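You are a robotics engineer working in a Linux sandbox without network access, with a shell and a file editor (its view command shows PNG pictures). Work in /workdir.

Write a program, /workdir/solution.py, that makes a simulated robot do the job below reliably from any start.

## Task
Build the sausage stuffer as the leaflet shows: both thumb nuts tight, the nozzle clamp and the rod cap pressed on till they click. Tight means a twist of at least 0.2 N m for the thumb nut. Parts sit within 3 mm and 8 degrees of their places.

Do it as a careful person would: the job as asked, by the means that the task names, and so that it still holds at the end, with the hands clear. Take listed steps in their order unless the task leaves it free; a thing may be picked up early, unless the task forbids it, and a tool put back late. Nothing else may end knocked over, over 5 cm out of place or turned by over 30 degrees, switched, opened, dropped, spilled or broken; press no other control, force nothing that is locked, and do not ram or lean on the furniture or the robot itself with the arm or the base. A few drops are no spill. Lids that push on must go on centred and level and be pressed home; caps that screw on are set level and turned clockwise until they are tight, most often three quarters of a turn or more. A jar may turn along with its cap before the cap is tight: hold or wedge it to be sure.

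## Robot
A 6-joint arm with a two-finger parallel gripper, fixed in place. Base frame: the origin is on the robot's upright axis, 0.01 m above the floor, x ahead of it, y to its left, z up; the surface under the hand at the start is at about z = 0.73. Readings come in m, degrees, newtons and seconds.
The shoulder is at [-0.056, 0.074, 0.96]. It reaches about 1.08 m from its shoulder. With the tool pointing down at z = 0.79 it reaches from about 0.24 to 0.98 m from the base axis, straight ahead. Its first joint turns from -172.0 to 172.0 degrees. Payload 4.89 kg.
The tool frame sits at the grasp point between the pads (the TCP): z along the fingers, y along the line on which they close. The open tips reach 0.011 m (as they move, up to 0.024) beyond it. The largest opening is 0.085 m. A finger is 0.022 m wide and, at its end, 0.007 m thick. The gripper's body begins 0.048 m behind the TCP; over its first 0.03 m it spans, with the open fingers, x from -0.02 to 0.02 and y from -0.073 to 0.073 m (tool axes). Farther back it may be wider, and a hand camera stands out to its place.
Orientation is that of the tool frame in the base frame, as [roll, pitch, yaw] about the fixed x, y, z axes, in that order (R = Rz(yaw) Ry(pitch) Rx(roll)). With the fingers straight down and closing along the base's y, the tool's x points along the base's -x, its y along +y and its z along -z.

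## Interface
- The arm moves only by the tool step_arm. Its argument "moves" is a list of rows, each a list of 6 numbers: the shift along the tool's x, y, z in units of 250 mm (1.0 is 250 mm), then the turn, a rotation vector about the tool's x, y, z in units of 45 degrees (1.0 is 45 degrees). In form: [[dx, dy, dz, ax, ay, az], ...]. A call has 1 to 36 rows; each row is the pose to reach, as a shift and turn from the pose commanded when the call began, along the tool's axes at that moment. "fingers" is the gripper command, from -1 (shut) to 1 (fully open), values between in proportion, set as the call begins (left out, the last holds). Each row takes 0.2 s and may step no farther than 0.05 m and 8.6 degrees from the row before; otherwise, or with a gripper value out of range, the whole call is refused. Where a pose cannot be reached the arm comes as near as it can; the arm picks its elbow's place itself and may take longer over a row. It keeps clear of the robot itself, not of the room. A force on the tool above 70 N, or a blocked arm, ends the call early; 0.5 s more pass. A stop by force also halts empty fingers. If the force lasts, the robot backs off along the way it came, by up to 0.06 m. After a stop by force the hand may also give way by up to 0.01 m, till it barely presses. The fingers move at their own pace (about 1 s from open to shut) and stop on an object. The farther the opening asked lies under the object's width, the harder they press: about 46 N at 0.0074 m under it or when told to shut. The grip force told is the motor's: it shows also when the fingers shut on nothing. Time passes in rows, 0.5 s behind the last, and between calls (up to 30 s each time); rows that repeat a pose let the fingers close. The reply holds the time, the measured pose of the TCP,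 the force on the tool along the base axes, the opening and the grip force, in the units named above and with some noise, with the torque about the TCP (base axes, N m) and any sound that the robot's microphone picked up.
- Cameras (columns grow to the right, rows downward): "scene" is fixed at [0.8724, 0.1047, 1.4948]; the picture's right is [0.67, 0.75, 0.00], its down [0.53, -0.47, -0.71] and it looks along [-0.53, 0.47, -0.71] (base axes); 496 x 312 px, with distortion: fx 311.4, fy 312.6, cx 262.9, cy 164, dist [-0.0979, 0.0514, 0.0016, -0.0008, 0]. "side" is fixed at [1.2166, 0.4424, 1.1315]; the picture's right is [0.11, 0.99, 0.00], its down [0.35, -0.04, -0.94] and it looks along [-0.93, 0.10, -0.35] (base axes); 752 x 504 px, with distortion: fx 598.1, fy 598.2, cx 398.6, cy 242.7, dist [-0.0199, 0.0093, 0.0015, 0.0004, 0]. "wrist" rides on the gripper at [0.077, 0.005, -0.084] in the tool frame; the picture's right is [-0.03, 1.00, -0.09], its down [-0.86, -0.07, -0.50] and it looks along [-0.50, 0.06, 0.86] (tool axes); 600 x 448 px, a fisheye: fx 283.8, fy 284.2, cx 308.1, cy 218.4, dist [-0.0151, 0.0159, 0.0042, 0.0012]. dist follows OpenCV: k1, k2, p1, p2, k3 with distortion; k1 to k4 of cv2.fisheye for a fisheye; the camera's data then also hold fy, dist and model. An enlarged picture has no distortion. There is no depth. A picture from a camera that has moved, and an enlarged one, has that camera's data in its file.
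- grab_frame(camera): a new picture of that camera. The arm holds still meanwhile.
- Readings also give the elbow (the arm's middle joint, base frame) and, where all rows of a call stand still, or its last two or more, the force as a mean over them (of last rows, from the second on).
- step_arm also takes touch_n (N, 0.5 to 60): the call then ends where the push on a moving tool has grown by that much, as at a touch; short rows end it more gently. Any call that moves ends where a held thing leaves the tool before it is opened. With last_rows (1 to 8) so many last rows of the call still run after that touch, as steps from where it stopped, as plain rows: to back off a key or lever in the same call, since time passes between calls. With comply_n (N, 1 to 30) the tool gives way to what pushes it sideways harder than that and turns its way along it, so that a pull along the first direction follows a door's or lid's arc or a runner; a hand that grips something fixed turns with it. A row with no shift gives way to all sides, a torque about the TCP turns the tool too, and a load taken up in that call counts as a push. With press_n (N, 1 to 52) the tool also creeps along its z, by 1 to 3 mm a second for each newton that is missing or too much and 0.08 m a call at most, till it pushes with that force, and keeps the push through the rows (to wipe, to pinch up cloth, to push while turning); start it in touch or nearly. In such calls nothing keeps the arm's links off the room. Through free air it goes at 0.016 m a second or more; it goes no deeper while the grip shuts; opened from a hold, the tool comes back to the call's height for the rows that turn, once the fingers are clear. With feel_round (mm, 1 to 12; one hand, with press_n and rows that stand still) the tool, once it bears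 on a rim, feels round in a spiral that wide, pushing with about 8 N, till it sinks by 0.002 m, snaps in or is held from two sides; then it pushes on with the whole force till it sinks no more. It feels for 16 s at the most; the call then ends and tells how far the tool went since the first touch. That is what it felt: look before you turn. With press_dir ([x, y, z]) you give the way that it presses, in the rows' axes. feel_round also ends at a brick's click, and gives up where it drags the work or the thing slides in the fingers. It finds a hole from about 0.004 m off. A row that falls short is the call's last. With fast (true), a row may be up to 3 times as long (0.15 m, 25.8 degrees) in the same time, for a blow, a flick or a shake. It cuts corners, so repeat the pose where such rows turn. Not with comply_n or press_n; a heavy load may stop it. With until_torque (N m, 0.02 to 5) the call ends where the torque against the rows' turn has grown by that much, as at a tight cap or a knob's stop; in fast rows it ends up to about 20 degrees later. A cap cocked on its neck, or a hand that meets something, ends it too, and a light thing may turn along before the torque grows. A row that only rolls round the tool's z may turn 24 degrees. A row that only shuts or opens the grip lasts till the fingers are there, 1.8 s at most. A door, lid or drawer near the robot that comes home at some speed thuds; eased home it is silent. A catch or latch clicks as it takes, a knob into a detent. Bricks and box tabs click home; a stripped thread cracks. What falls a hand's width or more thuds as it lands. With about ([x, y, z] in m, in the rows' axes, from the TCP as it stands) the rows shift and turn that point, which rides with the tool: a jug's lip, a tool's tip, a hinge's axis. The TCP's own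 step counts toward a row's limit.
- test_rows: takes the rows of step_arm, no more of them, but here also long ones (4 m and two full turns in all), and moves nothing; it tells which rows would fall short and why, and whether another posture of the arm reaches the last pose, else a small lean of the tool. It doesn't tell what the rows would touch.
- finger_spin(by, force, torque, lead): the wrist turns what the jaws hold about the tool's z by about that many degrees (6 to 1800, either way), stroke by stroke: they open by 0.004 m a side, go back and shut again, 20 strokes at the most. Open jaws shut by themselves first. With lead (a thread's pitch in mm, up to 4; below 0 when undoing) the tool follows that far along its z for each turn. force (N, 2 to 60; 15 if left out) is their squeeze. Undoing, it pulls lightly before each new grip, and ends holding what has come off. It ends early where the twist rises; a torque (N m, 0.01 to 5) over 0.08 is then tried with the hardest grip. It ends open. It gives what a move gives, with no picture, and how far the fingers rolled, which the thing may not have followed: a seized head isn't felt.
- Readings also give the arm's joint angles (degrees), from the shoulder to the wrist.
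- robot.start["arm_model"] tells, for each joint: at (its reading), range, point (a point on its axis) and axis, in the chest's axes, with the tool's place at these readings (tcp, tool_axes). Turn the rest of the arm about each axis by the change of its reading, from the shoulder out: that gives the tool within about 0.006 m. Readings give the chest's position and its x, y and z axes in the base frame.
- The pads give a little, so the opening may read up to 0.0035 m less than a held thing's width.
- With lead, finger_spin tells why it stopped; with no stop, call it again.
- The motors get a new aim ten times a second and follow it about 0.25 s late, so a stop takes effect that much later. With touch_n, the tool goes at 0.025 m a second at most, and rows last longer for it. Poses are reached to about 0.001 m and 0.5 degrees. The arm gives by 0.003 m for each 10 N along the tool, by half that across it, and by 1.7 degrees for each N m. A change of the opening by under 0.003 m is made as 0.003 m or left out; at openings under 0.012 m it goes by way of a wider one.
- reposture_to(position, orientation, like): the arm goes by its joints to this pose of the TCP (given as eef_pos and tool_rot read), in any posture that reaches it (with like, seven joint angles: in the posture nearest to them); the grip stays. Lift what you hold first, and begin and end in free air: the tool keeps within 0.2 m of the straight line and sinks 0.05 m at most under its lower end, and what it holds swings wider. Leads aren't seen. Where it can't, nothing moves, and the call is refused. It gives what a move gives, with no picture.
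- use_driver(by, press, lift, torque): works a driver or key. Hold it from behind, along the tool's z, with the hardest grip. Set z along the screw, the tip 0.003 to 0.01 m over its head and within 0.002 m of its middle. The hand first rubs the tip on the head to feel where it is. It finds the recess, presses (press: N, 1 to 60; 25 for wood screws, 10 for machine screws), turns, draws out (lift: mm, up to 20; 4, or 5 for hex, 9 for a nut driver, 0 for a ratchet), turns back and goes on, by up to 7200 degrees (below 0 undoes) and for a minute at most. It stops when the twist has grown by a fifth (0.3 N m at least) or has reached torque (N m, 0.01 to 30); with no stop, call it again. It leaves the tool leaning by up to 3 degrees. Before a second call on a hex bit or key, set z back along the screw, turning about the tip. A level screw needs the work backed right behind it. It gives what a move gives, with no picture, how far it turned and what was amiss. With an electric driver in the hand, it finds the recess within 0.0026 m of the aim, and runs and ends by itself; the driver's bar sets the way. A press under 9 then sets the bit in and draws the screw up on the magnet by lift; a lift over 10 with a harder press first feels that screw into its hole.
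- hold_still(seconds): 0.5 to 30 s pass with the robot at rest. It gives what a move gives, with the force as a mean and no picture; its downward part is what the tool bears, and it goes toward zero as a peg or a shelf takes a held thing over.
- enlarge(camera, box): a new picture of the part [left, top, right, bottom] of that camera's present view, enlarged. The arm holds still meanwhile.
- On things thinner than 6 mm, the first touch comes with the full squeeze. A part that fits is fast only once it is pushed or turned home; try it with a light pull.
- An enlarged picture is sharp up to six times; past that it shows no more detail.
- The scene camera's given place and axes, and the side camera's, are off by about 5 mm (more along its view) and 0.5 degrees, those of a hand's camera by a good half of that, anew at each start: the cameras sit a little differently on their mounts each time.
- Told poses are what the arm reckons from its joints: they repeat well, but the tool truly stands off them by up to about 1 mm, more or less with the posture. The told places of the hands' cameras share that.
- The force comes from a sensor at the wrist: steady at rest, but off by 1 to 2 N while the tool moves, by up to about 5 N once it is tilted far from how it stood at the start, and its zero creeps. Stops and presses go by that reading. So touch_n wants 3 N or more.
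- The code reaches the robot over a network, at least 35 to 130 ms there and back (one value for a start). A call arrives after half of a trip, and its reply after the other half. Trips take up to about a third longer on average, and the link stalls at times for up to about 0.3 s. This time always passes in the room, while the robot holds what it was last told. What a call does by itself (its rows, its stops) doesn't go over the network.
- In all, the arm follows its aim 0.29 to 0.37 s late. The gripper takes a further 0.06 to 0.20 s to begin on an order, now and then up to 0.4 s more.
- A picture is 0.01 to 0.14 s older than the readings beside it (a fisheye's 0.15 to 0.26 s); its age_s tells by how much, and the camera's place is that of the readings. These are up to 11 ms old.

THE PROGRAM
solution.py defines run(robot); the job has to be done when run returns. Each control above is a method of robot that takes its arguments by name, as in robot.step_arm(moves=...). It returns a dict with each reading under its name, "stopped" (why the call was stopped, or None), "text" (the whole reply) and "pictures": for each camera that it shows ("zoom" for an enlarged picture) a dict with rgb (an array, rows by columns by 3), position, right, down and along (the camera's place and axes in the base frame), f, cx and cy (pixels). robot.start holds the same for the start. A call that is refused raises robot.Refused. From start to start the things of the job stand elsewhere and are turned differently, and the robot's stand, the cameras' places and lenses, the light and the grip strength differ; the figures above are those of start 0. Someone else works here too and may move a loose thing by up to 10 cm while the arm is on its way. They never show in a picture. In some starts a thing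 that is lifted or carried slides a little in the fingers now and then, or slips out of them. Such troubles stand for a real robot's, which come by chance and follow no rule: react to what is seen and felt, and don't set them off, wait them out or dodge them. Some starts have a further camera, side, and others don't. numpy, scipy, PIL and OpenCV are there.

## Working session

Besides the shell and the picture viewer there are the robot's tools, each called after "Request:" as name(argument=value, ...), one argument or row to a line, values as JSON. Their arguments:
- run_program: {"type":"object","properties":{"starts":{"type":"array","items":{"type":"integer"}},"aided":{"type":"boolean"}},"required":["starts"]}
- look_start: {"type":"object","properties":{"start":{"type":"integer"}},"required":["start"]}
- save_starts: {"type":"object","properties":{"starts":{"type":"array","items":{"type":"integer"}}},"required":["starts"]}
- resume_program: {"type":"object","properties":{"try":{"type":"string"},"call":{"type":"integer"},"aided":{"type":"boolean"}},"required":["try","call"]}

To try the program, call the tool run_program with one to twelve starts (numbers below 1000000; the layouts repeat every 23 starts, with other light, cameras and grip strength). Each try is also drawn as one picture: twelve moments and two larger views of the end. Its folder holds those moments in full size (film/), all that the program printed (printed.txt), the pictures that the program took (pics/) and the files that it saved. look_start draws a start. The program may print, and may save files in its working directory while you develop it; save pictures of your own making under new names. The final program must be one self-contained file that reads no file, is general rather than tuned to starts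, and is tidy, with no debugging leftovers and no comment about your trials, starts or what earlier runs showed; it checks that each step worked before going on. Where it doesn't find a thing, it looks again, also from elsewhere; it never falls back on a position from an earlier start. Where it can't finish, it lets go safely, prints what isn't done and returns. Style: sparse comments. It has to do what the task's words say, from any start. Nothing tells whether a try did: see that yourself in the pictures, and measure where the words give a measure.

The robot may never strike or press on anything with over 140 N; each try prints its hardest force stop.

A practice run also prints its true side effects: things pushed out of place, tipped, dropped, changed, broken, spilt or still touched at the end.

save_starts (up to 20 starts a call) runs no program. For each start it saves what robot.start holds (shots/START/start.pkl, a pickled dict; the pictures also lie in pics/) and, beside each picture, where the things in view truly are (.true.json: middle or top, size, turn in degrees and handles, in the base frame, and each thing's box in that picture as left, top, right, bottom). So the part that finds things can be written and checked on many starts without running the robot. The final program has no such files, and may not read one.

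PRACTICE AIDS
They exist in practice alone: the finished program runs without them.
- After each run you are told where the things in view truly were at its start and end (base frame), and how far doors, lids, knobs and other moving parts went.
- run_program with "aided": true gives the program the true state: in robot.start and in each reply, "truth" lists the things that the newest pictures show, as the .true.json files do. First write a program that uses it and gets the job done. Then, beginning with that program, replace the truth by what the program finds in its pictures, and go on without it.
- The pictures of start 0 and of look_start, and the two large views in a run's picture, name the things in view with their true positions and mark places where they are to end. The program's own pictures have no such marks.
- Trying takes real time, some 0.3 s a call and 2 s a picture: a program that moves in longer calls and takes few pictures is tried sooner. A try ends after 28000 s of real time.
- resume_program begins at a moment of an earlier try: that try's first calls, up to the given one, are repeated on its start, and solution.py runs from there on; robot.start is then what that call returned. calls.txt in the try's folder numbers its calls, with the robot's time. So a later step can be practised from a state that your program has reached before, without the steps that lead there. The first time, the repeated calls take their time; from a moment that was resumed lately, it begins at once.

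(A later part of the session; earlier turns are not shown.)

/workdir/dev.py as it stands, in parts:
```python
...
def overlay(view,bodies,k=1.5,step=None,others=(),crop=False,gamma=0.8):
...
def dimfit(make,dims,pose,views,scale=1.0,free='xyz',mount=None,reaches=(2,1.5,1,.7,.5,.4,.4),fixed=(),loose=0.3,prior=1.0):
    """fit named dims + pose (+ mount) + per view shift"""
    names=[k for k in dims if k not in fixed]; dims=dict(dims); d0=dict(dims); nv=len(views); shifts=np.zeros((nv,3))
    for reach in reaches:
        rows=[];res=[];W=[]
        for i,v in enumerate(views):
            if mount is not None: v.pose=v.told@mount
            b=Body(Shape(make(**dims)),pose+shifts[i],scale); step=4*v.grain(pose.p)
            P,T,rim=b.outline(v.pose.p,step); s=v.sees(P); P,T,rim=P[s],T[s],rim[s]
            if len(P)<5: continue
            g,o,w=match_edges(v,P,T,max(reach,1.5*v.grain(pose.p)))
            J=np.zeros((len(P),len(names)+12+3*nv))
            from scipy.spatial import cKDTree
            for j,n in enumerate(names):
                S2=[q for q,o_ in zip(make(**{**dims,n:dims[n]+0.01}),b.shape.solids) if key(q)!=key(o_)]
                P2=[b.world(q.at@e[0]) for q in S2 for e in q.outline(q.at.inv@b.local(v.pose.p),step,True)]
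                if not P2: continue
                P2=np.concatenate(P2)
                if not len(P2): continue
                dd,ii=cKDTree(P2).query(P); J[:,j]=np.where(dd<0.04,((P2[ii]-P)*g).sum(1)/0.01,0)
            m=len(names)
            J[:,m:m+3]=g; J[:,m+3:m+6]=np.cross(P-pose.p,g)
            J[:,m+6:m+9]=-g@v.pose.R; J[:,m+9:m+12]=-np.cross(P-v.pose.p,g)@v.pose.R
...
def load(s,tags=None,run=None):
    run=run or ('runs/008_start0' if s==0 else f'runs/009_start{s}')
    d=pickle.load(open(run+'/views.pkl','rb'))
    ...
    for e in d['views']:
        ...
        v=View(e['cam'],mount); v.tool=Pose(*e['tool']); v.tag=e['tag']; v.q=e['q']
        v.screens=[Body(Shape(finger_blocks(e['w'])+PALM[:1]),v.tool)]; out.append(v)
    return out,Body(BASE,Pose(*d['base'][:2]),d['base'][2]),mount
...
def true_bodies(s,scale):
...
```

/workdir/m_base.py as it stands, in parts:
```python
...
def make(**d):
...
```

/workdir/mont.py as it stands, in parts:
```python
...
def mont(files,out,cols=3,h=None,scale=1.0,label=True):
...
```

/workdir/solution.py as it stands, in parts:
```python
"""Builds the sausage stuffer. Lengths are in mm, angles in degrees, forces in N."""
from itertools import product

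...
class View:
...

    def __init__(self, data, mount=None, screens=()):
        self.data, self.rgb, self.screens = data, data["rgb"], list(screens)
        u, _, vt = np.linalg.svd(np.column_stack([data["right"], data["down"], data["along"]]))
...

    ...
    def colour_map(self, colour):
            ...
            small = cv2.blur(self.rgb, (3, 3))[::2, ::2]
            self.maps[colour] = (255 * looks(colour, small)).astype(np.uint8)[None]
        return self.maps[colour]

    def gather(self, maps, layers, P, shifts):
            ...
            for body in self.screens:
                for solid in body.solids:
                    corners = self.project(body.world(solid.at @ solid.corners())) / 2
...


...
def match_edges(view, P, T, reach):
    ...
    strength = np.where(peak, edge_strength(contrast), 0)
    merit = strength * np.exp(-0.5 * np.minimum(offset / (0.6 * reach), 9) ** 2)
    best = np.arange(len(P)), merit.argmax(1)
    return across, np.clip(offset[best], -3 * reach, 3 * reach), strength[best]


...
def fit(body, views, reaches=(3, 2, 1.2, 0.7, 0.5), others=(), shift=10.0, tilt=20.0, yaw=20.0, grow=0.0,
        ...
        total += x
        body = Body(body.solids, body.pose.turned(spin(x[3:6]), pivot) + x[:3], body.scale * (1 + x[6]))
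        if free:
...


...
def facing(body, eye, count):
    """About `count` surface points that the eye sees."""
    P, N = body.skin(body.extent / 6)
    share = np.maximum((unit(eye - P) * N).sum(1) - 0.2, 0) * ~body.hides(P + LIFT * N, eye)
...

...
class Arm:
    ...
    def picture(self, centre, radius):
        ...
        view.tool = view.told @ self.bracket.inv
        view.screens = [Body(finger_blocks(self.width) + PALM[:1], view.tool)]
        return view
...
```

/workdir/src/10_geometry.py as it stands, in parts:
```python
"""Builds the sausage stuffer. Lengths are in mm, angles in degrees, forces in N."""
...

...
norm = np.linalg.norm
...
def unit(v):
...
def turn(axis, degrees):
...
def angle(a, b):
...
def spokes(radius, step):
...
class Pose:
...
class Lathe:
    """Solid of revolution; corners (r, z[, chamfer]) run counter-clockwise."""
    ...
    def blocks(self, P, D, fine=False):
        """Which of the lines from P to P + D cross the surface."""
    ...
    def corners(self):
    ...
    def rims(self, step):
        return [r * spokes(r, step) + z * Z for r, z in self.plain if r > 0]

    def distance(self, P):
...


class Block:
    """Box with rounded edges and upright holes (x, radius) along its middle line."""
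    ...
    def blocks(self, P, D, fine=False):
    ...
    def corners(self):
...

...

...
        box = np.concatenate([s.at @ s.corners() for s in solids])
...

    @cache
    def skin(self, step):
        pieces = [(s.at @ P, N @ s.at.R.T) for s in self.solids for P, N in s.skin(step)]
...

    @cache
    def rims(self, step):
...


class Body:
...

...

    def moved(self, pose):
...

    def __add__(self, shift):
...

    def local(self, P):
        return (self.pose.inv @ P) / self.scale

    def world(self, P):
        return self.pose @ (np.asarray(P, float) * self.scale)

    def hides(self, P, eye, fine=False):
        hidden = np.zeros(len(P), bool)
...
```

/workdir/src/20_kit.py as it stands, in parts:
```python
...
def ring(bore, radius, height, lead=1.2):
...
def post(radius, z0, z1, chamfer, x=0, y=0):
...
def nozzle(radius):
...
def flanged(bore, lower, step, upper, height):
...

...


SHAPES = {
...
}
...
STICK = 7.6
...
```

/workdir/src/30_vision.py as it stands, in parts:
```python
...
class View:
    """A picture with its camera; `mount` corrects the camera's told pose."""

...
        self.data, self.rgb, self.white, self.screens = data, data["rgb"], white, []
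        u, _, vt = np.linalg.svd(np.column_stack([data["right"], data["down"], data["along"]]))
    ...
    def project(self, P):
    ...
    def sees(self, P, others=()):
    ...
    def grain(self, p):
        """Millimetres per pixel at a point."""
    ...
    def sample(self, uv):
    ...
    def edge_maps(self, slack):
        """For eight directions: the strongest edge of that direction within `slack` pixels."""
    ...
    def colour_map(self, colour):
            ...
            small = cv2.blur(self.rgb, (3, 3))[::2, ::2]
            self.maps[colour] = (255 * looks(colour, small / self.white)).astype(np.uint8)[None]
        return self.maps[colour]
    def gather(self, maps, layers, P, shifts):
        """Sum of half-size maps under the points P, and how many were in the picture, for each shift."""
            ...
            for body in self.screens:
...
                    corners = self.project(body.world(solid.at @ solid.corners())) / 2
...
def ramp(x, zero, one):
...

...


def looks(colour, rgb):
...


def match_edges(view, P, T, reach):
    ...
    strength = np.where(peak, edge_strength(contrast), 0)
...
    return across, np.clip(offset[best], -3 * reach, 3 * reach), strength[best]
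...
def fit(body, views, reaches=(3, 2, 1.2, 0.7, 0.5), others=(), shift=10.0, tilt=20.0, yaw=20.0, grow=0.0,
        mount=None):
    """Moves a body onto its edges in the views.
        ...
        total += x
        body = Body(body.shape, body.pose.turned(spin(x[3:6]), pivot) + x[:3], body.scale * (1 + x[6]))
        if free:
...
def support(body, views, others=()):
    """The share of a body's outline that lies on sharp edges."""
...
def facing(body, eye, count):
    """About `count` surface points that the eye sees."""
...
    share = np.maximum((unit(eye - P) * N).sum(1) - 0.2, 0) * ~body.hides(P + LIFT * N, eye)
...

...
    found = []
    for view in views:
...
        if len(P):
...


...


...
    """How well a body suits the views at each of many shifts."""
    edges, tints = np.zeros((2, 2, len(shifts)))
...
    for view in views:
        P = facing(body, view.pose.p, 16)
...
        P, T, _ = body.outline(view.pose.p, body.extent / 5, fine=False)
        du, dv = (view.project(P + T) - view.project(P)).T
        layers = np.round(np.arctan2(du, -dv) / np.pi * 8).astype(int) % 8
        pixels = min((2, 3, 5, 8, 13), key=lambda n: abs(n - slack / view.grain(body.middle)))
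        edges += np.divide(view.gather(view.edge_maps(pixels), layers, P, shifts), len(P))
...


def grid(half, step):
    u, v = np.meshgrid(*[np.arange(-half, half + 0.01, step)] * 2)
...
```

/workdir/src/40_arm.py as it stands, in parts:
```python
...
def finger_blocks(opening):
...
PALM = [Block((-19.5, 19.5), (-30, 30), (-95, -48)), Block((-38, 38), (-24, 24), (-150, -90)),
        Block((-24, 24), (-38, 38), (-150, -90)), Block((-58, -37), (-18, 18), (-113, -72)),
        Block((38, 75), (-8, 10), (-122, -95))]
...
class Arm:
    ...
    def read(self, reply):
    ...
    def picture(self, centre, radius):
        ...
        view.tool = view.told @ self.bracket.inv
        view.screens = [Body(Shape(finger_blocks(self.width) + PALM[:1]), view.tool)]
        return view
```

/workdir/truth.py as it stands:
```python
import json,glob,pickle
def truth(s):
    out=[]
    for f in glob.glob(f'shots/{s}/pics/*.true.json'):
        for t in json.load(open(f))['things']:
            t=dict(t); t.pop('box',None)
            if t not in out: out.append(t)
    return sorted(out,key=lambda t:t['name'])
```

View /workdir/v/a.png

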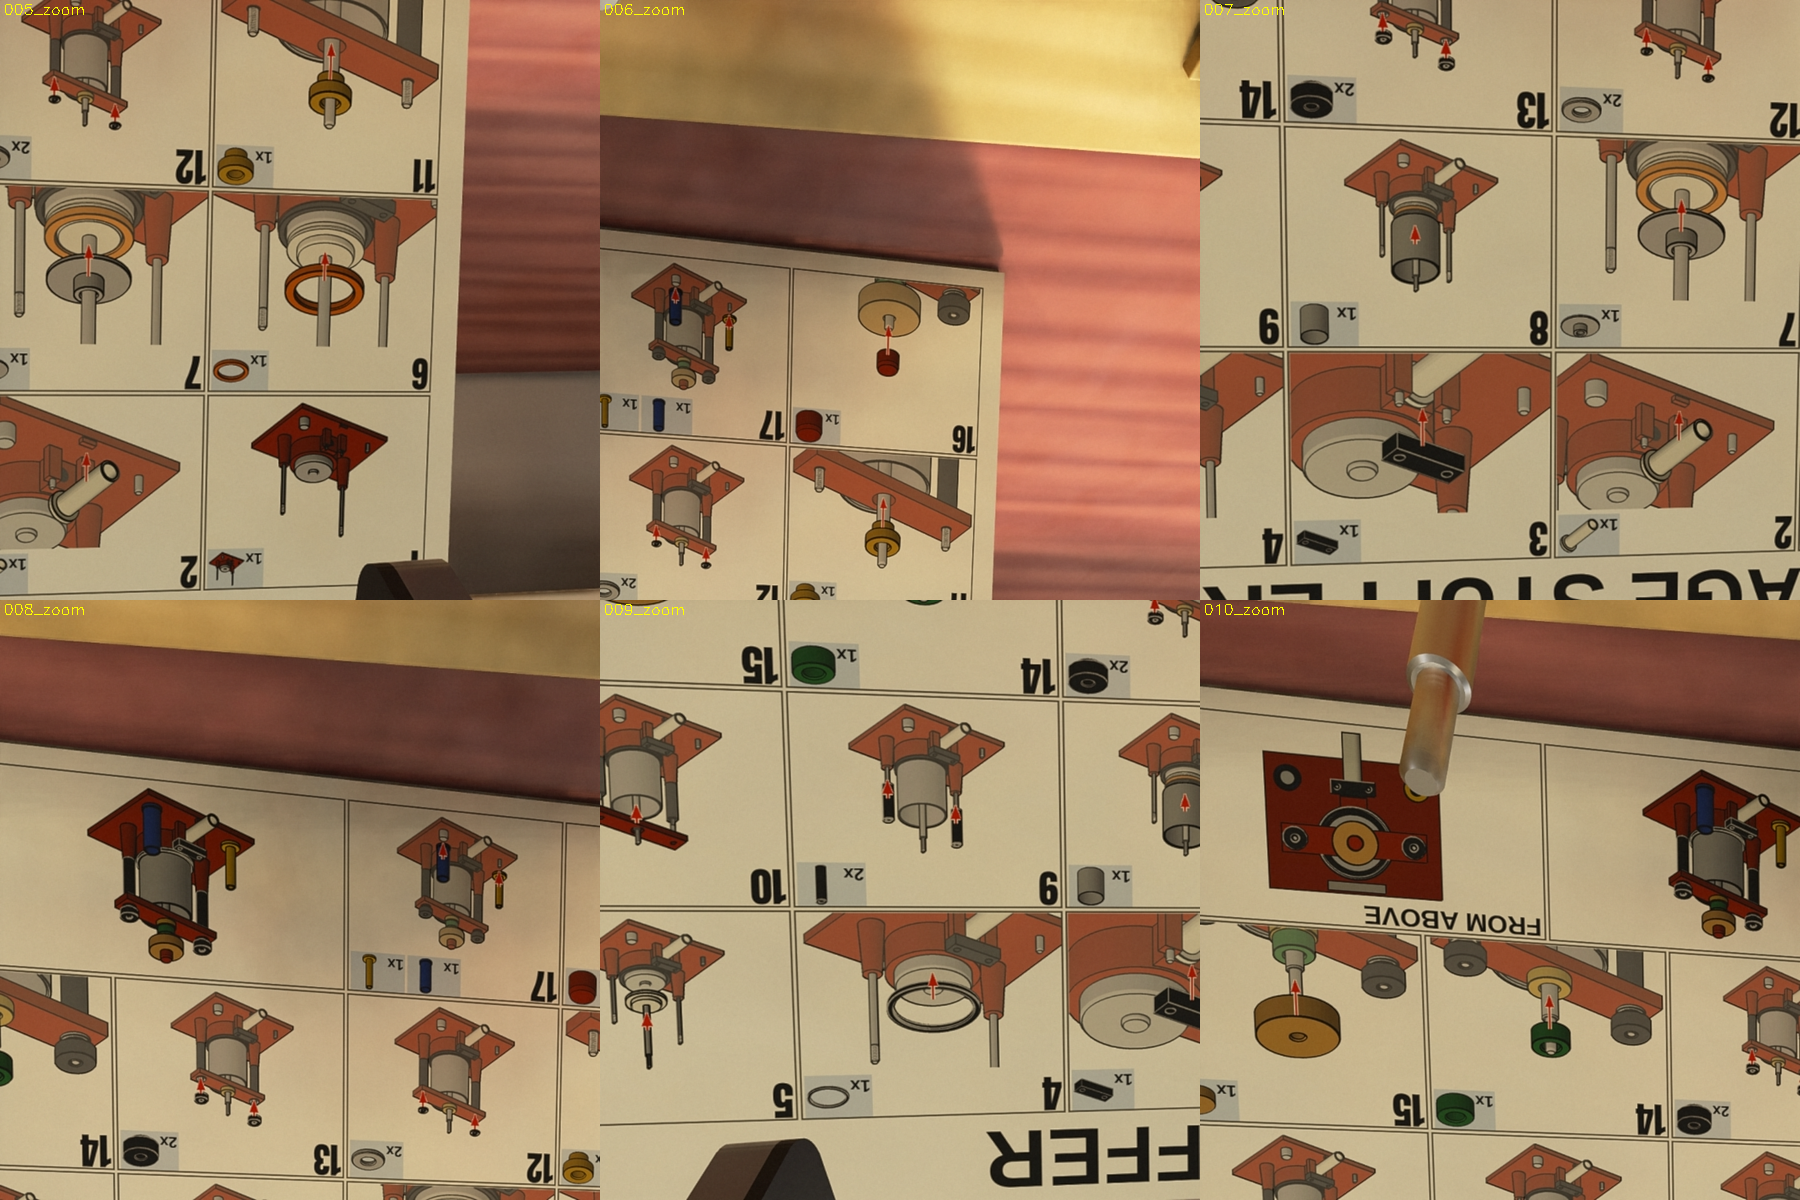

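```bash
cd /workdir && python3 - <<'EOF'
s=open('src/10_geometry.py').read()
i=s.index('class Body:')
s=s[:i]+'''class Shape:
    """Solids that make up one thing. A grip is (x, y, lowest z, highest z, width), closing along y."""

    def __init__(self, solids, colour="any", grips=(), two_way=False):
        self.solids, self.colour, self.grips, self.two_way = solids, colour, grips, two_way
        self.round = len(solids) == 1 and isinstance(solids[0], Lathe)
        box = np.concatenate([s.at @ s.corners() for s in solids])
        self.size, self.middle = np.ptp(box, axis=0), (box.min(0) + box.max(0)) / 2
        self.extent = np.hypot(*self.size[::2]) / 2

    @cache
    def skin(self, step):
        pieces = [(s.at @ P, N @ s.at.R.T) for s in self.solids for P, N in s.skin(step)]
        return [np.concatenate(c) for c in zip(*pieces)]

    @cache
    def rims(self, step):
        return np.concatenate([s.at @ P for s in self.solids for P in s.rims(step)])


class Body:
    """A shape at a pose and a scale."""

    def __init__(self, shape, pose, scale=1.0):
        self.shape, self.pose, self.scale = shape, pose, scale
        self.size, self.middle, self.extent = scale * shape.size, self.world(shape.middle), scale * shape.extent

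    def moved(self, pose):
        return Body(self.shape, pose, self.scale)

    def __add__(self, shift):
        return self.moved(self.pose + shift)

    def local(self, P):
        return (self.pose.inv @ P) / self.scale

    def world(self, P):
        return self.pose @ (np.asarray(P, float) * self.scale)

    def hides(self, P, eye, fine=False):
        hidden = np.zeros(len(P), bool)
        if not (norm(np.cross(unit(P - eye), self.middle - eye), axis=1) < norm(self.size) / 2).any():
            return hidden
        P, eye = self.local(P), self.local(eye)
        for s in self.shape.solids:
            hidden |= s.blocks(s.at.inv @ P, (eye - P) @ s.at.R, fine)
        return hidden

    def outline(self, eye, step, fine=True):
        pieces = [(s.at @ P, T @ s.at.R.T, N @ s.at.R.T, rim) for s in self.shape.solids
                  for P, T, N, rim in s.outline(s.at.inv @ self.local(eye), step, fine)]
        P, T, N, rim = (np.concatenate(c) for c in zip(*pieces))
        seen = ~self.hides(self.world(P + N), eye, fine)
        return self.world(P[seen]), T[seen] @ self.pose.R.T, rim[seen]

    def skin(self, step):
        P, N = self.shape.skin(step)
        return self.world(P), N @ self.pose.R.T

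    def rims(self, step=2.0):
        return self.world(self.shape.rims(step))

    def cloud(self, step=6.0):
        return np.concatenate([self.rims(step / 2), self.skin(step)[0]])

    @property
    def foot(self):
        return self.rims()[:, 2].min()

    @property
    def top(self):
        return self.rims()[:, 2].max()

    def encloses(self, P, margin=0.0):
        """Which points lie within the outer bounds of a solid."""
        P, inside = self.local(P), np.zeros(len(P), bool)
        for s in self.shape.solids:
            inside |= s.distance(s.at.inv @ P) < margin
        return inside
'''
s=s.replace("from itertools import product","from functools import cache\nfrom itertools import product")
s=s.replace('''        return [r * spokes(r, step) + z * Z for r, z in self.plain if r > 0]
''','''        return [r * spokes(r, step) + z * Z for r, z in self.plain if r > 0]

    def distance(self, P):
        q = np.column_stack([norm(P[:, :2], axis=1), P[:, 2]])[:, None] - self.plain
        d = np.roll(self.plain, -1, 0) - self.plain
        t = np.clip((q * d).sum(2) / (d * d).sum(1), 0, 1)
        gaps = norm(q - t[..., None] * d, axis=2)[:, 2 * self.plain[:, 0] + d[:, 0] > 0].min(1)
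        t = q[..., 1] / (d[:, 1] + 1e-9)
        return np.where(((t > 0) & (t < 1) & (q[..., 0] < t * d[:, 0])).sum(1) % 2, -gaps, gaps)
''')
s=s.replace('''    def encloses(self, P, margin=0.0):
        """Which points lie within the outer bounds of a solid."""
        P, inside = self.local(P), np.zeros(len(P), bool)
        for s in self.shape.solids:
            inside |= s.distance(s.at.inv @ P) < margin
        return inside
''','''    def distance(self, P):
        P = self.local(P)
        return self.scale * np.min([s.distance(s.at.inv @ P) for s in self.shape.solids], axis=0)
''')
open('src/10_geometry.py','w').write(s)

s=open('src/20_kit.py').read()
i=s.index('SHAPES = {')
s=s[:i]+'''def both_sides(make):
    return [make(side) for side in (-1, 1)]


SHAPES = {
    "yoke": Shape([Block((-88, 88), (-18, 18), (0, 12), 0.3, ((-72, 4.8), (0, 10.7), (72, 4.8)))], "red",
                  [(x, 0, 0, 12, 36) for x in (0, -15, 15, -32, 32)], True),
    "gasket": Shape(ring(39.4, 46, 6), "black", [(0, 42.7, 0, 6, 8)], True),
    "seal": Shape(ring(28.2, 38.4, 8), "orange", [(0, 0, 0, 8, 76.8), (0, 33.3, 0, 8, 12.4)], True),
    "piston": Shape([Lathe([(0, 0), (37.5, 0, 0.4), (37.5, 8, 0.4), (27, 8), (27, 16, 0.4), (6, 16), (6, 135, 0.6),
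                            (4, 135), (4, 163, 0.8), (0, 163)])], "pale", [(0, 0, 60, 135, 12)]),
    "barrel": Shape(ring(39.4, 42.6, 95), "any", [(0, 41, 0, 95, 4.8)], True),
    "disc": Shape(flanged(6.75, 36, 4, 13, 18), "pale", [(0, 0, 4, 18, 26), (0, 0, 0, 4, 72)]),
    "blue nozzle": Shape(nozzle(14), "blue", [(0, 0, 5, 80, 28)]),
    "white nozzle": Shape(nozzle(11), "pale", [(0, 0, 5, 80, 22)]),
    "yellow nozzle": Shape(nozzle(8), "yellow", [(0, 0, 5, 80, 16)]),
    "palm grip": Shape(ring(4.5, 28, 18), "wood", [(0, 0, 0, 18, 56)], True),
    "sleeve": Shape(ring(4.65, 9.5, 74.5), "black", [(0, 0, 0, 74.5, 19)], True),
    "clamp": Shape([Block((-27, 27), (-9, 9), (0, 13), 0.3, ((-19, 3.8), (19, 3.8)))], "black",
                   [(0, 0, 0, 13, 18)], True),
    "buffer": Shape(ring(6.8, 14, 14), "green", [(0, 0, 0, 14, 28)], True),
    "bush": Shape(flanged(6.75, 10, 11, 16, 21), "yellow", [(0, 0, 11, 21, 32), (0, 0, 0, 11, 20)]),
    "nut": Shape(flanged(4.3, 9, 5, 14.8, 17), "black", [(0, 0, 5, 17, 29.6)]),
    "cap": Shape([Lathe([(4.3, 0), (10, 0), (10, 11.5), (9, 14.7), (4.5, 18), (0, 18), (0, 11), (4.3, 11)])], "red",
                 [(0, 0, 0, 12, 20)]),
    "washer": Shape(ring(4.55, 11, 3, 0.8), "pale", [(0, 0, 0, 3, 22)], True),
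}
BASE = Shape([Block((-105, 105), (-105, 65), (2.5, 12), 2.3), post(47.1, 12, 46, 0.2), post(38.3, 46, 62, 1.3),
              post(9.9, 62, 66, 1.15), post(10, 12, 30, 1, 78, -75), post(4, 12, 30, 1, -78, -75),
              Block((-16, 16), (-57.8, -42), (12, 44), 1), Block((-8, 8), (-103, -97), (12, 17), 0.5),
              *both_sides(lambda s: Lathe([(0, 12), (12.9, 12), (9.4, 72), (0, 72)], 72 * s)),
              *both_sides(lambda s: post(4, 72, 179.4, 1, 72 * s)),
              *both_sides(lambda s: Block((11.9 * s, 26 * s), (-74, -64.9), (12, 46), 1)),
              *both_sides(lambda s: post(3, 46, 55, 0.8, 19 * s, -69.4))], "red")
BOARD = Block((-350, 350), (-200, 120), (-9, 0))
STICK = 7.6
STICKS = Shape([Block((x - 4, x + 4), (y - half, y + half), (0, STICK)) for x, y, half in (
    (-215, 60, 40), (-147, 60, 40), (262, 62, 32), (319, 62, 32), (192, -36, 21), (283, -36, 21),
    (135, -160, 14), (191, -160, 14))] + [post(4, 0, 24, 0.5, x, -100) for x in (150, 200)], "wood")
LABEL = np.array(list(product(range(-30, 31, 2), range(53, 62, 2), [12.3])))
'''
open('src/20_kit.py','w').write(s)

s=open('src/30_vision.py').read()
s=s.replace("for solid in body.solids:","for solid in body.shape.solids:").replace("Body(body.solids,","Body(body.shape,")
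s=s.replace('''def looks(colour, rgb):
    r, g, b = np.moveaxis(rgb.astype(np.float32), -1, 0)
    return ramp((r - np.maximum(g, b)) / (r + 15), 0.35, 0.65)
''','''HUES = {"red": (3, 12), "orange": (25, 9), "yellow": (48, 14), "green": (118, 20), "blue": (222, 18)}


def looks(colour, rgb):
    """How far pixels have a named colour; white is (1, 1, 1)."""
    hue, saturation, value = np.moveaxis(cv2.cvtColor(rgb.astype(np.float32), cv2.COLOR_RGB2HSV), -1, 0)
    if colour == "black":
        return ramp(value, 0.6, 0.38) * ramp(saturation * value, 0.17, 0.08)
    if colour == "pale":
        return ramp(value, 0.35, 0.55) * ramp(saturation, 0.3, 0.17)
    if colour == "wood":
        return ramp(value, 0.35, 0.55) * ramp(abs(saturation - 0.48), 0.35, 0.2) * ramp(abs(hue - 38), 30, 18)
    if colour == "any":
        return 0.9 + 0 * value
    middle, width = HUES[colour]
    strong = ramp(saturation, 0.45, 0.65) if middle < 90 else ramp(saturation, 0.2, 0.4)
    return ramp(abs((hue - middle + 180) % 360 - 180), width + 9, width) * strong * ramp(value, 0.05, 0.15)
''')
s=s.replace("def __init__(self, data, mount=None, screens=()):\n        self.data, self.rgb, self.screens = data, data[\"rgb\"], list(screens)",
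"def __init__(self, data, mount=None, white=150.0):\n        self.data, self.rgb, self.white, self.screens = data, data[\"rgb\"], white, []")
s=s.replace("looks(colour, small)","looks(colour, small / self.white)")
s=s.replace("P, N = body.skin(body.extent / 6)","P, N = body.skin(body.shape.extent / 8)")
i=s.index('def scan('); j=s.index('def grid(')
s=s[:i]+'''def tint(body, views, others=()):
    """How far a body shows its colour."""
    found = []
    for view in views:
        P = facing(body, view.pose.p, 40)
        P = P[view.sees(P, others)]
        if len(P):
            found += list(looks(body.shape.colour, view.sample(view.project(P)[None]) / view.white)[0])
    return sum(found) / (len(found) + 1)


def merit(body, views, others=()):
    return support(body, views, others) * (0.3 + 0.7 * min(1, 1.2 * tint(body, views, others)))


def scan(body, views, shifts, slack):
    """How well a body suits the views at each of many shifts."""
    edges, tints = np.zeros((2, 2, len(shifts)))
    views = [view for view in views if view.inside(view.project(body.middle + shifts[::7])).any()]
    for view in views:
        P = facing(body, view.pose.p, 16)
        tints += np.divide(view.gather(view.colour_map(body.shape.colour), np.zeros(len(P), int), P, shifts), len(P))
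    shade = tints[0] / (tints[1] + 0.1)
    for view in views if shade.max() > 0.15 else ():
        P, T, _ = body.outline(view.pose.p, body.extent / 5, fine=False)
        du, dv = (view.project(P + T) - view.project(P)).T
        layers = np.round(np.arctan2(du, -dv) / np.pi * 8).astype(int) % 8
        pixels = min((2, 3, 5, 8, 13), key=lambda n: abs(n - slack / view.grain(body.middle)))
        edges += np.divide(view.gather(view.edge_maps(pixels), layers, P, shifts), len(P))
    return edges[0] / (edges[1] + 0.3) * (0.2 + 0.8 * shade)


'''+s[j:]
s=s.replace("    merit = strength * np.exp(-0.5 * np.minimum(offset / (0.6 * reach), 9) ** 2)\n    best = np.arange(len(P)), merit.argmax(1)",
"    pull = strength * np.exp(-0.5 * np.minimum(offset / (0.6 * reach), 9) ** 2)\n    best = np.arange(len(P)), pull.argmax(1)")
open('src/30_vision.py','w').write(s)
for f in ('src/40_arm.py','dev.py'):
    s=open(f).read()
    s=s.replace("Body(finger_blocks(self.width) + PALM[:1], view.tool)","Body(Shape(finger_blocks(self.width) + PALM[:1]), view.tool)")
    s=s.replace("Body(finger_blocks(e['w'])+PALM[:1],v.tool)","Body(Shape(finger_blocks(e['w'])+PALM[:1]),v.tool)")
    s=s.replace("b=Body(make(**dims),","b=Body(Shape(make(**dims)),").replace("b.solids) if key","b.shape.solids) if key")
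    open(f,'w').write(s)
EOF
cat > src/35_scene.py <<'EOF'


# ---------------------------------------------------------------- what lies where

SURE = 0.42


class Scene:
    """The base with its board, the loose parts and the fitted ones."""

    def __init__(self, base):
        self.base, self.scale = base, base.scale
        self.loose, self.fitted = [], []

    def bodies(self, without=None):
        return [body for body in [self.base] + self.fitted + self.loose if body is not without]

    def ground(self, P, blur=0.0):
        """Height of the board or table under points."""
        outside = BOARD.distance(self.base.local(P) * [1, 1, 0] - 4.5 * Z)
        return self.base.pose.p[2] + BOARD.lo[2] * self.scale * ramp(outside, 0, blur + 0.01)

    def white(self, views):
        """The colour of the base's paper label."""
        P = self.base.world(LABEL)
        found = []
        for view in views:
            seen = view.sees(P, [self.base])
            if seen.mean() > 0.4:
                rgb = view.sample(view.project(P[seen])[None])[0]
                found.append(rgb[rgb.sum(1) >= np.median(rgb.sum(1))].mean(0))
        return np.median(found, axis=0)

    def attitudes(self, shape):
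        """Ways a part may lie, the likely ones first."""
        if shape.round:
            tilts = [(0,), (90, 180)[:2 - shape.two_way], (17,), (62, 80, 118)[:0 if shape.two_way else 3]]
            return [[turn(Z, yaw) @ turn(X, tilt) for tilt in group
                     for yaw in range(0, 1 if tilt % 180 == 0 else 360, 45 if tilt < 45 else 15)] for group in tilts]
        step = int(400 / shape.extent) + 1
        return [[turn(Z, yaw) @ turn(X, tilt) for yaw in range(0, 180, step)] for tilt in (0, 90, 25, -25)]

    def proposals(self, shape, attitudes, views, tiles, known):
        shifts = grid(60, 4 if shape.extent < 35 else 6)
        found = []
        for R, tile in product(attitudes, tiles):
            body = Body(shape, Pose(R=R), self.scale)
            body += tile * [1, 1, 0] - [*body.middle[:2], body.foot - self.base.pose.p[2]]
            rise = self.ground(tile + shifts, shape.extent) - self.base.pose.p[2] + (3 if shape.size[2] < 12.5 else 0)
            moves = shifts + rise[:, None] * Z
            scores = scan(body, views, moves, 3 if shape.extent < 35 else 5)
            for _ in range(3):
                best = scores.argmax()
                found.append((scores[best], body + moves[best]))
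                scores[norm(shifts - shifts[best], axis=1) < 16] = 0
        found.sort(key=lambda pair: -pair[0])
        free = (body for score, body in found if score > 0.12 and not self.clashes(body, known))
        return list(islice(free, 8))

    def clashes(self, body, known):
        """Whether a body takes the place of another, or lies under the ground."""
        P = body.rims(4.0)
        if (P[:, 2] < self.ground(P) - 7).mean() > 0.15:
            return True
        for other in known:
            if norm(other.middle - body.middle) < body.extent + 1.4 * other.extent:
                if (other.distance(P) < 1).mean() > 0.35 or (body.distance(other.rims(4.0)) < 1).mean() > 0.35:
                    return True
        return False

    def refine(self, body, views, known, reaches=(5, 4, 3, 2, 1.5, 1, 1)):
        views = [view for view in views if view.inside(view.project(body.middle), -20)]
        body = fit(body, views, reaches, known, shift=6, tilt=10)
        return merit(body, views, known), body

    def search(self, shape, count, views, tiles):
        """Adds up to `count` parts of a shape that the views show in the tiles."""
        found, added = [], []
        for attitudes in self.attitudes(shape):
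            known = self.bodies()
            found += [self.refine(body, views, known) for body in self.proposals(shape, attitudes, views, tiles, known)]
            found.sort(key=lambda pair: -pair[0])
            for score, body in found:
                if score > SURE and len(added) < count and not self.clashes(body, self.bodies()):
                    added.append(body)
                    self.loose.append(body)
            if len(added) == count:
                break
        self.found = found
        return added

    def tiles(self):
        centre = self.base.world([0, -40, 0])
        cells = centre + grid(480, 120)
        local = self.base.local(cells)
        return cells[(np.abs(local[:, 0]) < 500) & (np.abs(local[:, 1] + 40) < 270)]
EOF
sed -i 's/^from itertools import product/from itertools import islice, product/' src/10_geometry.py
cat > t_search.py <<'EOF'
from dev import *
def one(s):
    V,b,m=load(s,['find','base','survey']); sc=Scene(b); w=sc.white(V); V=[v for v in V if v.tag!='base']
    for v in V: v.white=w
    T=true_bodies(s,b.scale); out=f'start {s}\n'; t0=time.time()
    for n,sh in SHAPES.items():
        t=time.time(); c=2 if n in('sleeve','nut','washer') else 1
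        A=sc.search(sh,c,V,sc.tiles()); L=[]
        for a in A:
            e=[norm(a.middle-p.middle) for k,p,tl in T if k==n]
            L.append('%.2f e%.1f t%d'%([x for x,y in sc.found if y is a][0],min(e) if e else -1,angle(a.pose.axis,Z)))
        rest=[x for x,y in sc.found if all(norm(y.middle-a.middle)>15 for a in A) and not sc.clashes(y,sc.bodies())]
        out+=f'{n[:6]}[{",".join(L)}|{max(rest+[0]):.2f}{" MISSING" if len(A)<c else ""}] '
    pickle.dump([(n,p.pose.p,p.pose.R) for p in sc.loose for n,sh in SHAPES.items() if sh is p.shape],open(f'parts{s}.pkl','wb'))
    return out+'%.0fs'%(time.time()-t0)
from multiprocessing import Pool
print('\n'.join(Pool(2).map(one,[int(a) for a in sys.argv[1:]])))
EOF
export OMP_NUM_THREADS=1 OPENBLAS_NUM_THREADS=1; time python3 t_search.py 0 1 2 3 4 5 6 7
```

```text
start 0
yoke[0.86 e0.7 t0|0.00] gasket[0.59 e1.2 t2|0.14] seal[0.63 e0.6 t0|0.15] piston[0.61 e0.8 t0|0.21] barrel[0.65 e0.3 t0|0.29] disc[0.70 e0.9 t0|0.21] blue n[0.87 e0.6 t0|0.12] white [0.79 e0.6 t0|0.29] yellow[0.78 e0.8 t0|0.17] palm g[0.64 e0.6 t1|0.23] sleeve[0.88 e1.2 t0,0.87 e0.7 t0|0.23] clamp[0.88 e-1.0 t0|0.34] buffer[0.77 e1.0 t1|0.00] bush[0.70 e0.7 t1|0.18] nut[0.77 e-1.0 t10,0.74 e-1.0 t0|0.29] cap[0.76 e-1.0 t4|0.33] washer[0.58 e0.3 t6,0.57 e0.6 t3|0.43] 30s
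start 1
yoke[0.72 e1.6 t2|0.00] gasket[0.52 e3.5 t0|0.17] seal[0.57 e1.0 t0|0.13] piston[0.55 e0.9 t0|0.21] barrel[0.52 e0.8 t5|0.22] disc[0.64 e0.7 t1|0.18] blue n[0.80 e0.9 t0|0.09] white [0.55 e1.5 t2|0.21] yellow[0.75 e0.4 t0|0.25] palm g[0.57 e501.1 t2|0.52] sleeve[0.80 e0.6 t0,0.76 e0.3 t0|0.33] clamp[0.77 e-1.0 t0|0.38] buffer[0.73 e0.6 t1|0.00] bush[0.59 e0.4 t1|0.16] nut[0.72 e-1.0 t2,0.66 e-1.0 t0|0.34] cap[0.70 e-1.0 t5|0.34] washer[0.53 e0.5 t1,0.66 e507.1 t91|0.37] 36s
start 2
yoke[0.73 e0.7 t3|0.00] gasket[0.68 e0.9 t0|0.18] seal[0.51 e2.1 t2|0.11] piston[0.59 e1.1 t0|0.17] barrel[0.60 e1.4 t0|0.25] disc[0.65 e0.7 t11|0.17] blue n[0.86 e1.0 t0|0.11] white [0.73 e1.2 t0|0.24] yellow[0.59 e1.9 t0|0.25] palm g[0.56 e0.7 t0|0.29] sleeve[0.84 e0.9 t0,0.73 e1.2 t0|0.44] clamp[0.74 e-1.0 t2|0.40] buffer[0.71 e0.9 t1|0.08] bush[0.67 e0.9 t2|0.13] nut[0.81 e-1.0 t0,0.77 e-1.0 t0|0.27] cap[0.70 e-1.0 t6|0.23] washer[0.57 e1.1 t5,0.57 e0.4 t5|0.27] 28s
start 3
yoke[0.84 e0.7 t0|0.35] gasket[0.73 e0.8 t0|0.11] seal[0.60 e1.0 t0|0.12] piston[0.55 e0.7 t0|0.21] barrel[0.69 e1.0 t6|0.28] disc[0.65 e0.6 t1|0.22] blue n[0.74 e0.8 t0|0.10] white [0.74 e0.8 t0|0.26] yellow[0.78 e0.7 t0|0.19] palm g[0.64 e0.3 t0|0.14] sleeve[0.85 e0.7 t0,0.77 e1.1 t0|0.25] clamp[0.84 e-1.0 t0|0.20] buffer[0.78 e0.4 t0|0.07] bush[0.57 e0.5 t1|0.10] nut[0.70 e-1.0 t1,0.65 e-1.0 t34|0.18] cap[0.65 e-1.0 t1|0.33] washer[0.58 e0.8 t5,0.54 e0.2 t4|0.36] 41s
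start 4
yoke[0.84 e0.9 t0|0.47] gasket[0.70 e0.6 t0|0.08] seal[0.61 e0.6 t0|0.14] piston[0.58 e1.0 t0|0.18] barrel[0.68 e0.5 t6|0.26] disc[0.64 e1.3 t0|0.17] blue n[0.81 e0.6 t0|0.13] white [0.67 e0.6 t0|0.27] yellow[0.69 e0.7 t0|0.17] palm g[0.66 e0.6 t9|0.25] sleeve[0.82 e0.9 t0,0.81 e0.9 t0|0.24] clamp[0.83 e-1.0 t1|0.23] buffer[0.77 e0.7 t1|0.00] bush[0.57 e2.4 t2|0.20] nut[0.71 e-1.0 t12,0.71 e-1.0 t42|0.31] cap[0.71 e-1.0 t6|0.30] washer[0.60 e0.5 t6,0.60 e0.9 t5|0.38] 68s
start 5
yoke[0.83 e1.1 t0|0.00] gasket[0.67 e1.1 t0|0.29] seal[0.59 e1.5 t0|0.09] piston[0.61 e0.7 t0|0.21] barrel[0.65 e0.9 t0|0.27] disc[0.69 e1.4 t0|0.19] blue n[0.79 e1.1 t0|0.12] white [0.79 e1.5 t0|0.35] yellow[0.74 e0.4 t0|0.17] palm g[0.65 e0.5 t0|0.50] sleeve[0.87 e0.9 t0,0.73 e0.3 t0|0.28] clamp[0.59 e-1.0 t0|0.38] buffer[0.64 e0.6 t19|0.09] bush[0.75 e1.4 t2|0.21] nut[0.72 e-1.0 t0,0.67 e-1.0 t0|0.28] cap[0.76 e-1.0 t2|0.36] washer[0.66 e1.2 t2,0.62 e0.9 t4|0.32] 30s
start 6
yoke[0.75 e1.5 t1|0.00] gasket[0.65 e1.9 t0|0.37] seal[0.61 e1.9 t0|0.09] piston[0.53 e1.9 t0|0.18] barrel[0.54 e1.9 t5|0.23] disc[0.64 e1.5 t0|0.20] blue n[0.73 e1.4 t0|0.13] white [0.76 e2.2 t0|0.25] yellow[0.68 e2.0 t0|0.21] palm g[0.68 e3.4 t7|0.45] sleeve[0.72 e1.3 t0,0.68 e1.4 t0|0.28] clamp[0.74 e-1.0 t1|0.46] buffer[0.73 e1.9 t0|0.11] bush[0.69 e4.0 t2|0.23] nut[0.62 e-1.0 t1,0.61 e-1.0 t2|0.48] cap[0.56 e-1.0 t4|0.30] washer[0.60 e1.5 t4,0.56 e1.8 t3|0.31] 30s
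start 7
yoke[0.85 e1.2 t3|0.00] gasket[0.75 e0.3 t0|0.13] seal[0.66 e1.6 t0|0.11] piston[0.61 e1.4 t0|0.27] barrel[0.68 e0.6 t0|0.32] disc[0.76 e0.9 t1|0.22] blue n[0.69 e1.5 t1|0.00] white [0.76 e0.7 t0|0.36] yellow[0.73 e2.3 t0|0.13] palm g[0.63 e0.8 t0|0.46] sleeve[0.89 e1.0 t0,0.88 e0.8 t0|0.24] clamp[0.70 e-1.0 t15|0.25] buffer[0.81 e1.3 t0|0.18] bush[0.69 e1.4 t89|0.13] nut[0.83 e-1.0 t0,0.76 e-1.0 t11|0.26] cap[0.73 e-1.0 t0|0.37] washer[0.57 e1.4 t6,0.55 e1.1 t6|0.39] 33s
real	2m40.246s
user	4m54.987s
sys	0m0.593s
```

```bash
cd /workdir && cat > t.py <<'EOF'
from dev import *
D=pickle.load(open('views0.pkl','rb')); (bp,bR,sc),m=pickle.load(open('cal0.pkl','rb')); mount=Pose(*m)
parts=pickle.load(open('parts0.pkl','rb')); ims=[]
for tag in sys.argv[1:]:
    V=[View(d['cam'],mount) for d in D if d['tag']==tag and d['cam'] is not None]
    c=[Body(SHAPES[n],Pose(p,R),.948) for n,p,R in parts if n.startswith(tag)]
    b=min(c,key=lambda b:norm(V[0].project(b.middle)-300))
    b=fit(b,V,(3,2,1.5,1,.7,.5,.4))
    print(tag,support(b,V),angle(b.pose.axis,Z))
    for v in V[1:3]:
        ims.append(overlay(v,[fit(b,[v],(1,.5,.4),shift=.4,tilt=0)],crop=480,k=1,gamma=.6))
mont(ims,'v/a.png',4)
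EOF
python3 t.py seal piston nut washer bush disc palm cap
```

```text
seal 0.6462392866831235 0.6833074065952981
piston 0.6774712523840262 0.032139591505728635
nut 0.6914180750531935 0.09097335111955553
washer 0.7086922887059081 0.7369888732584934
bush 0.7680483868181706 0.2784373914667532
disc 0.6117335674338773 0.4996913553795354
palm 0.6293567039304522 0.22643328150673497
cap 0.682043683668368 0.6146369097067448
```

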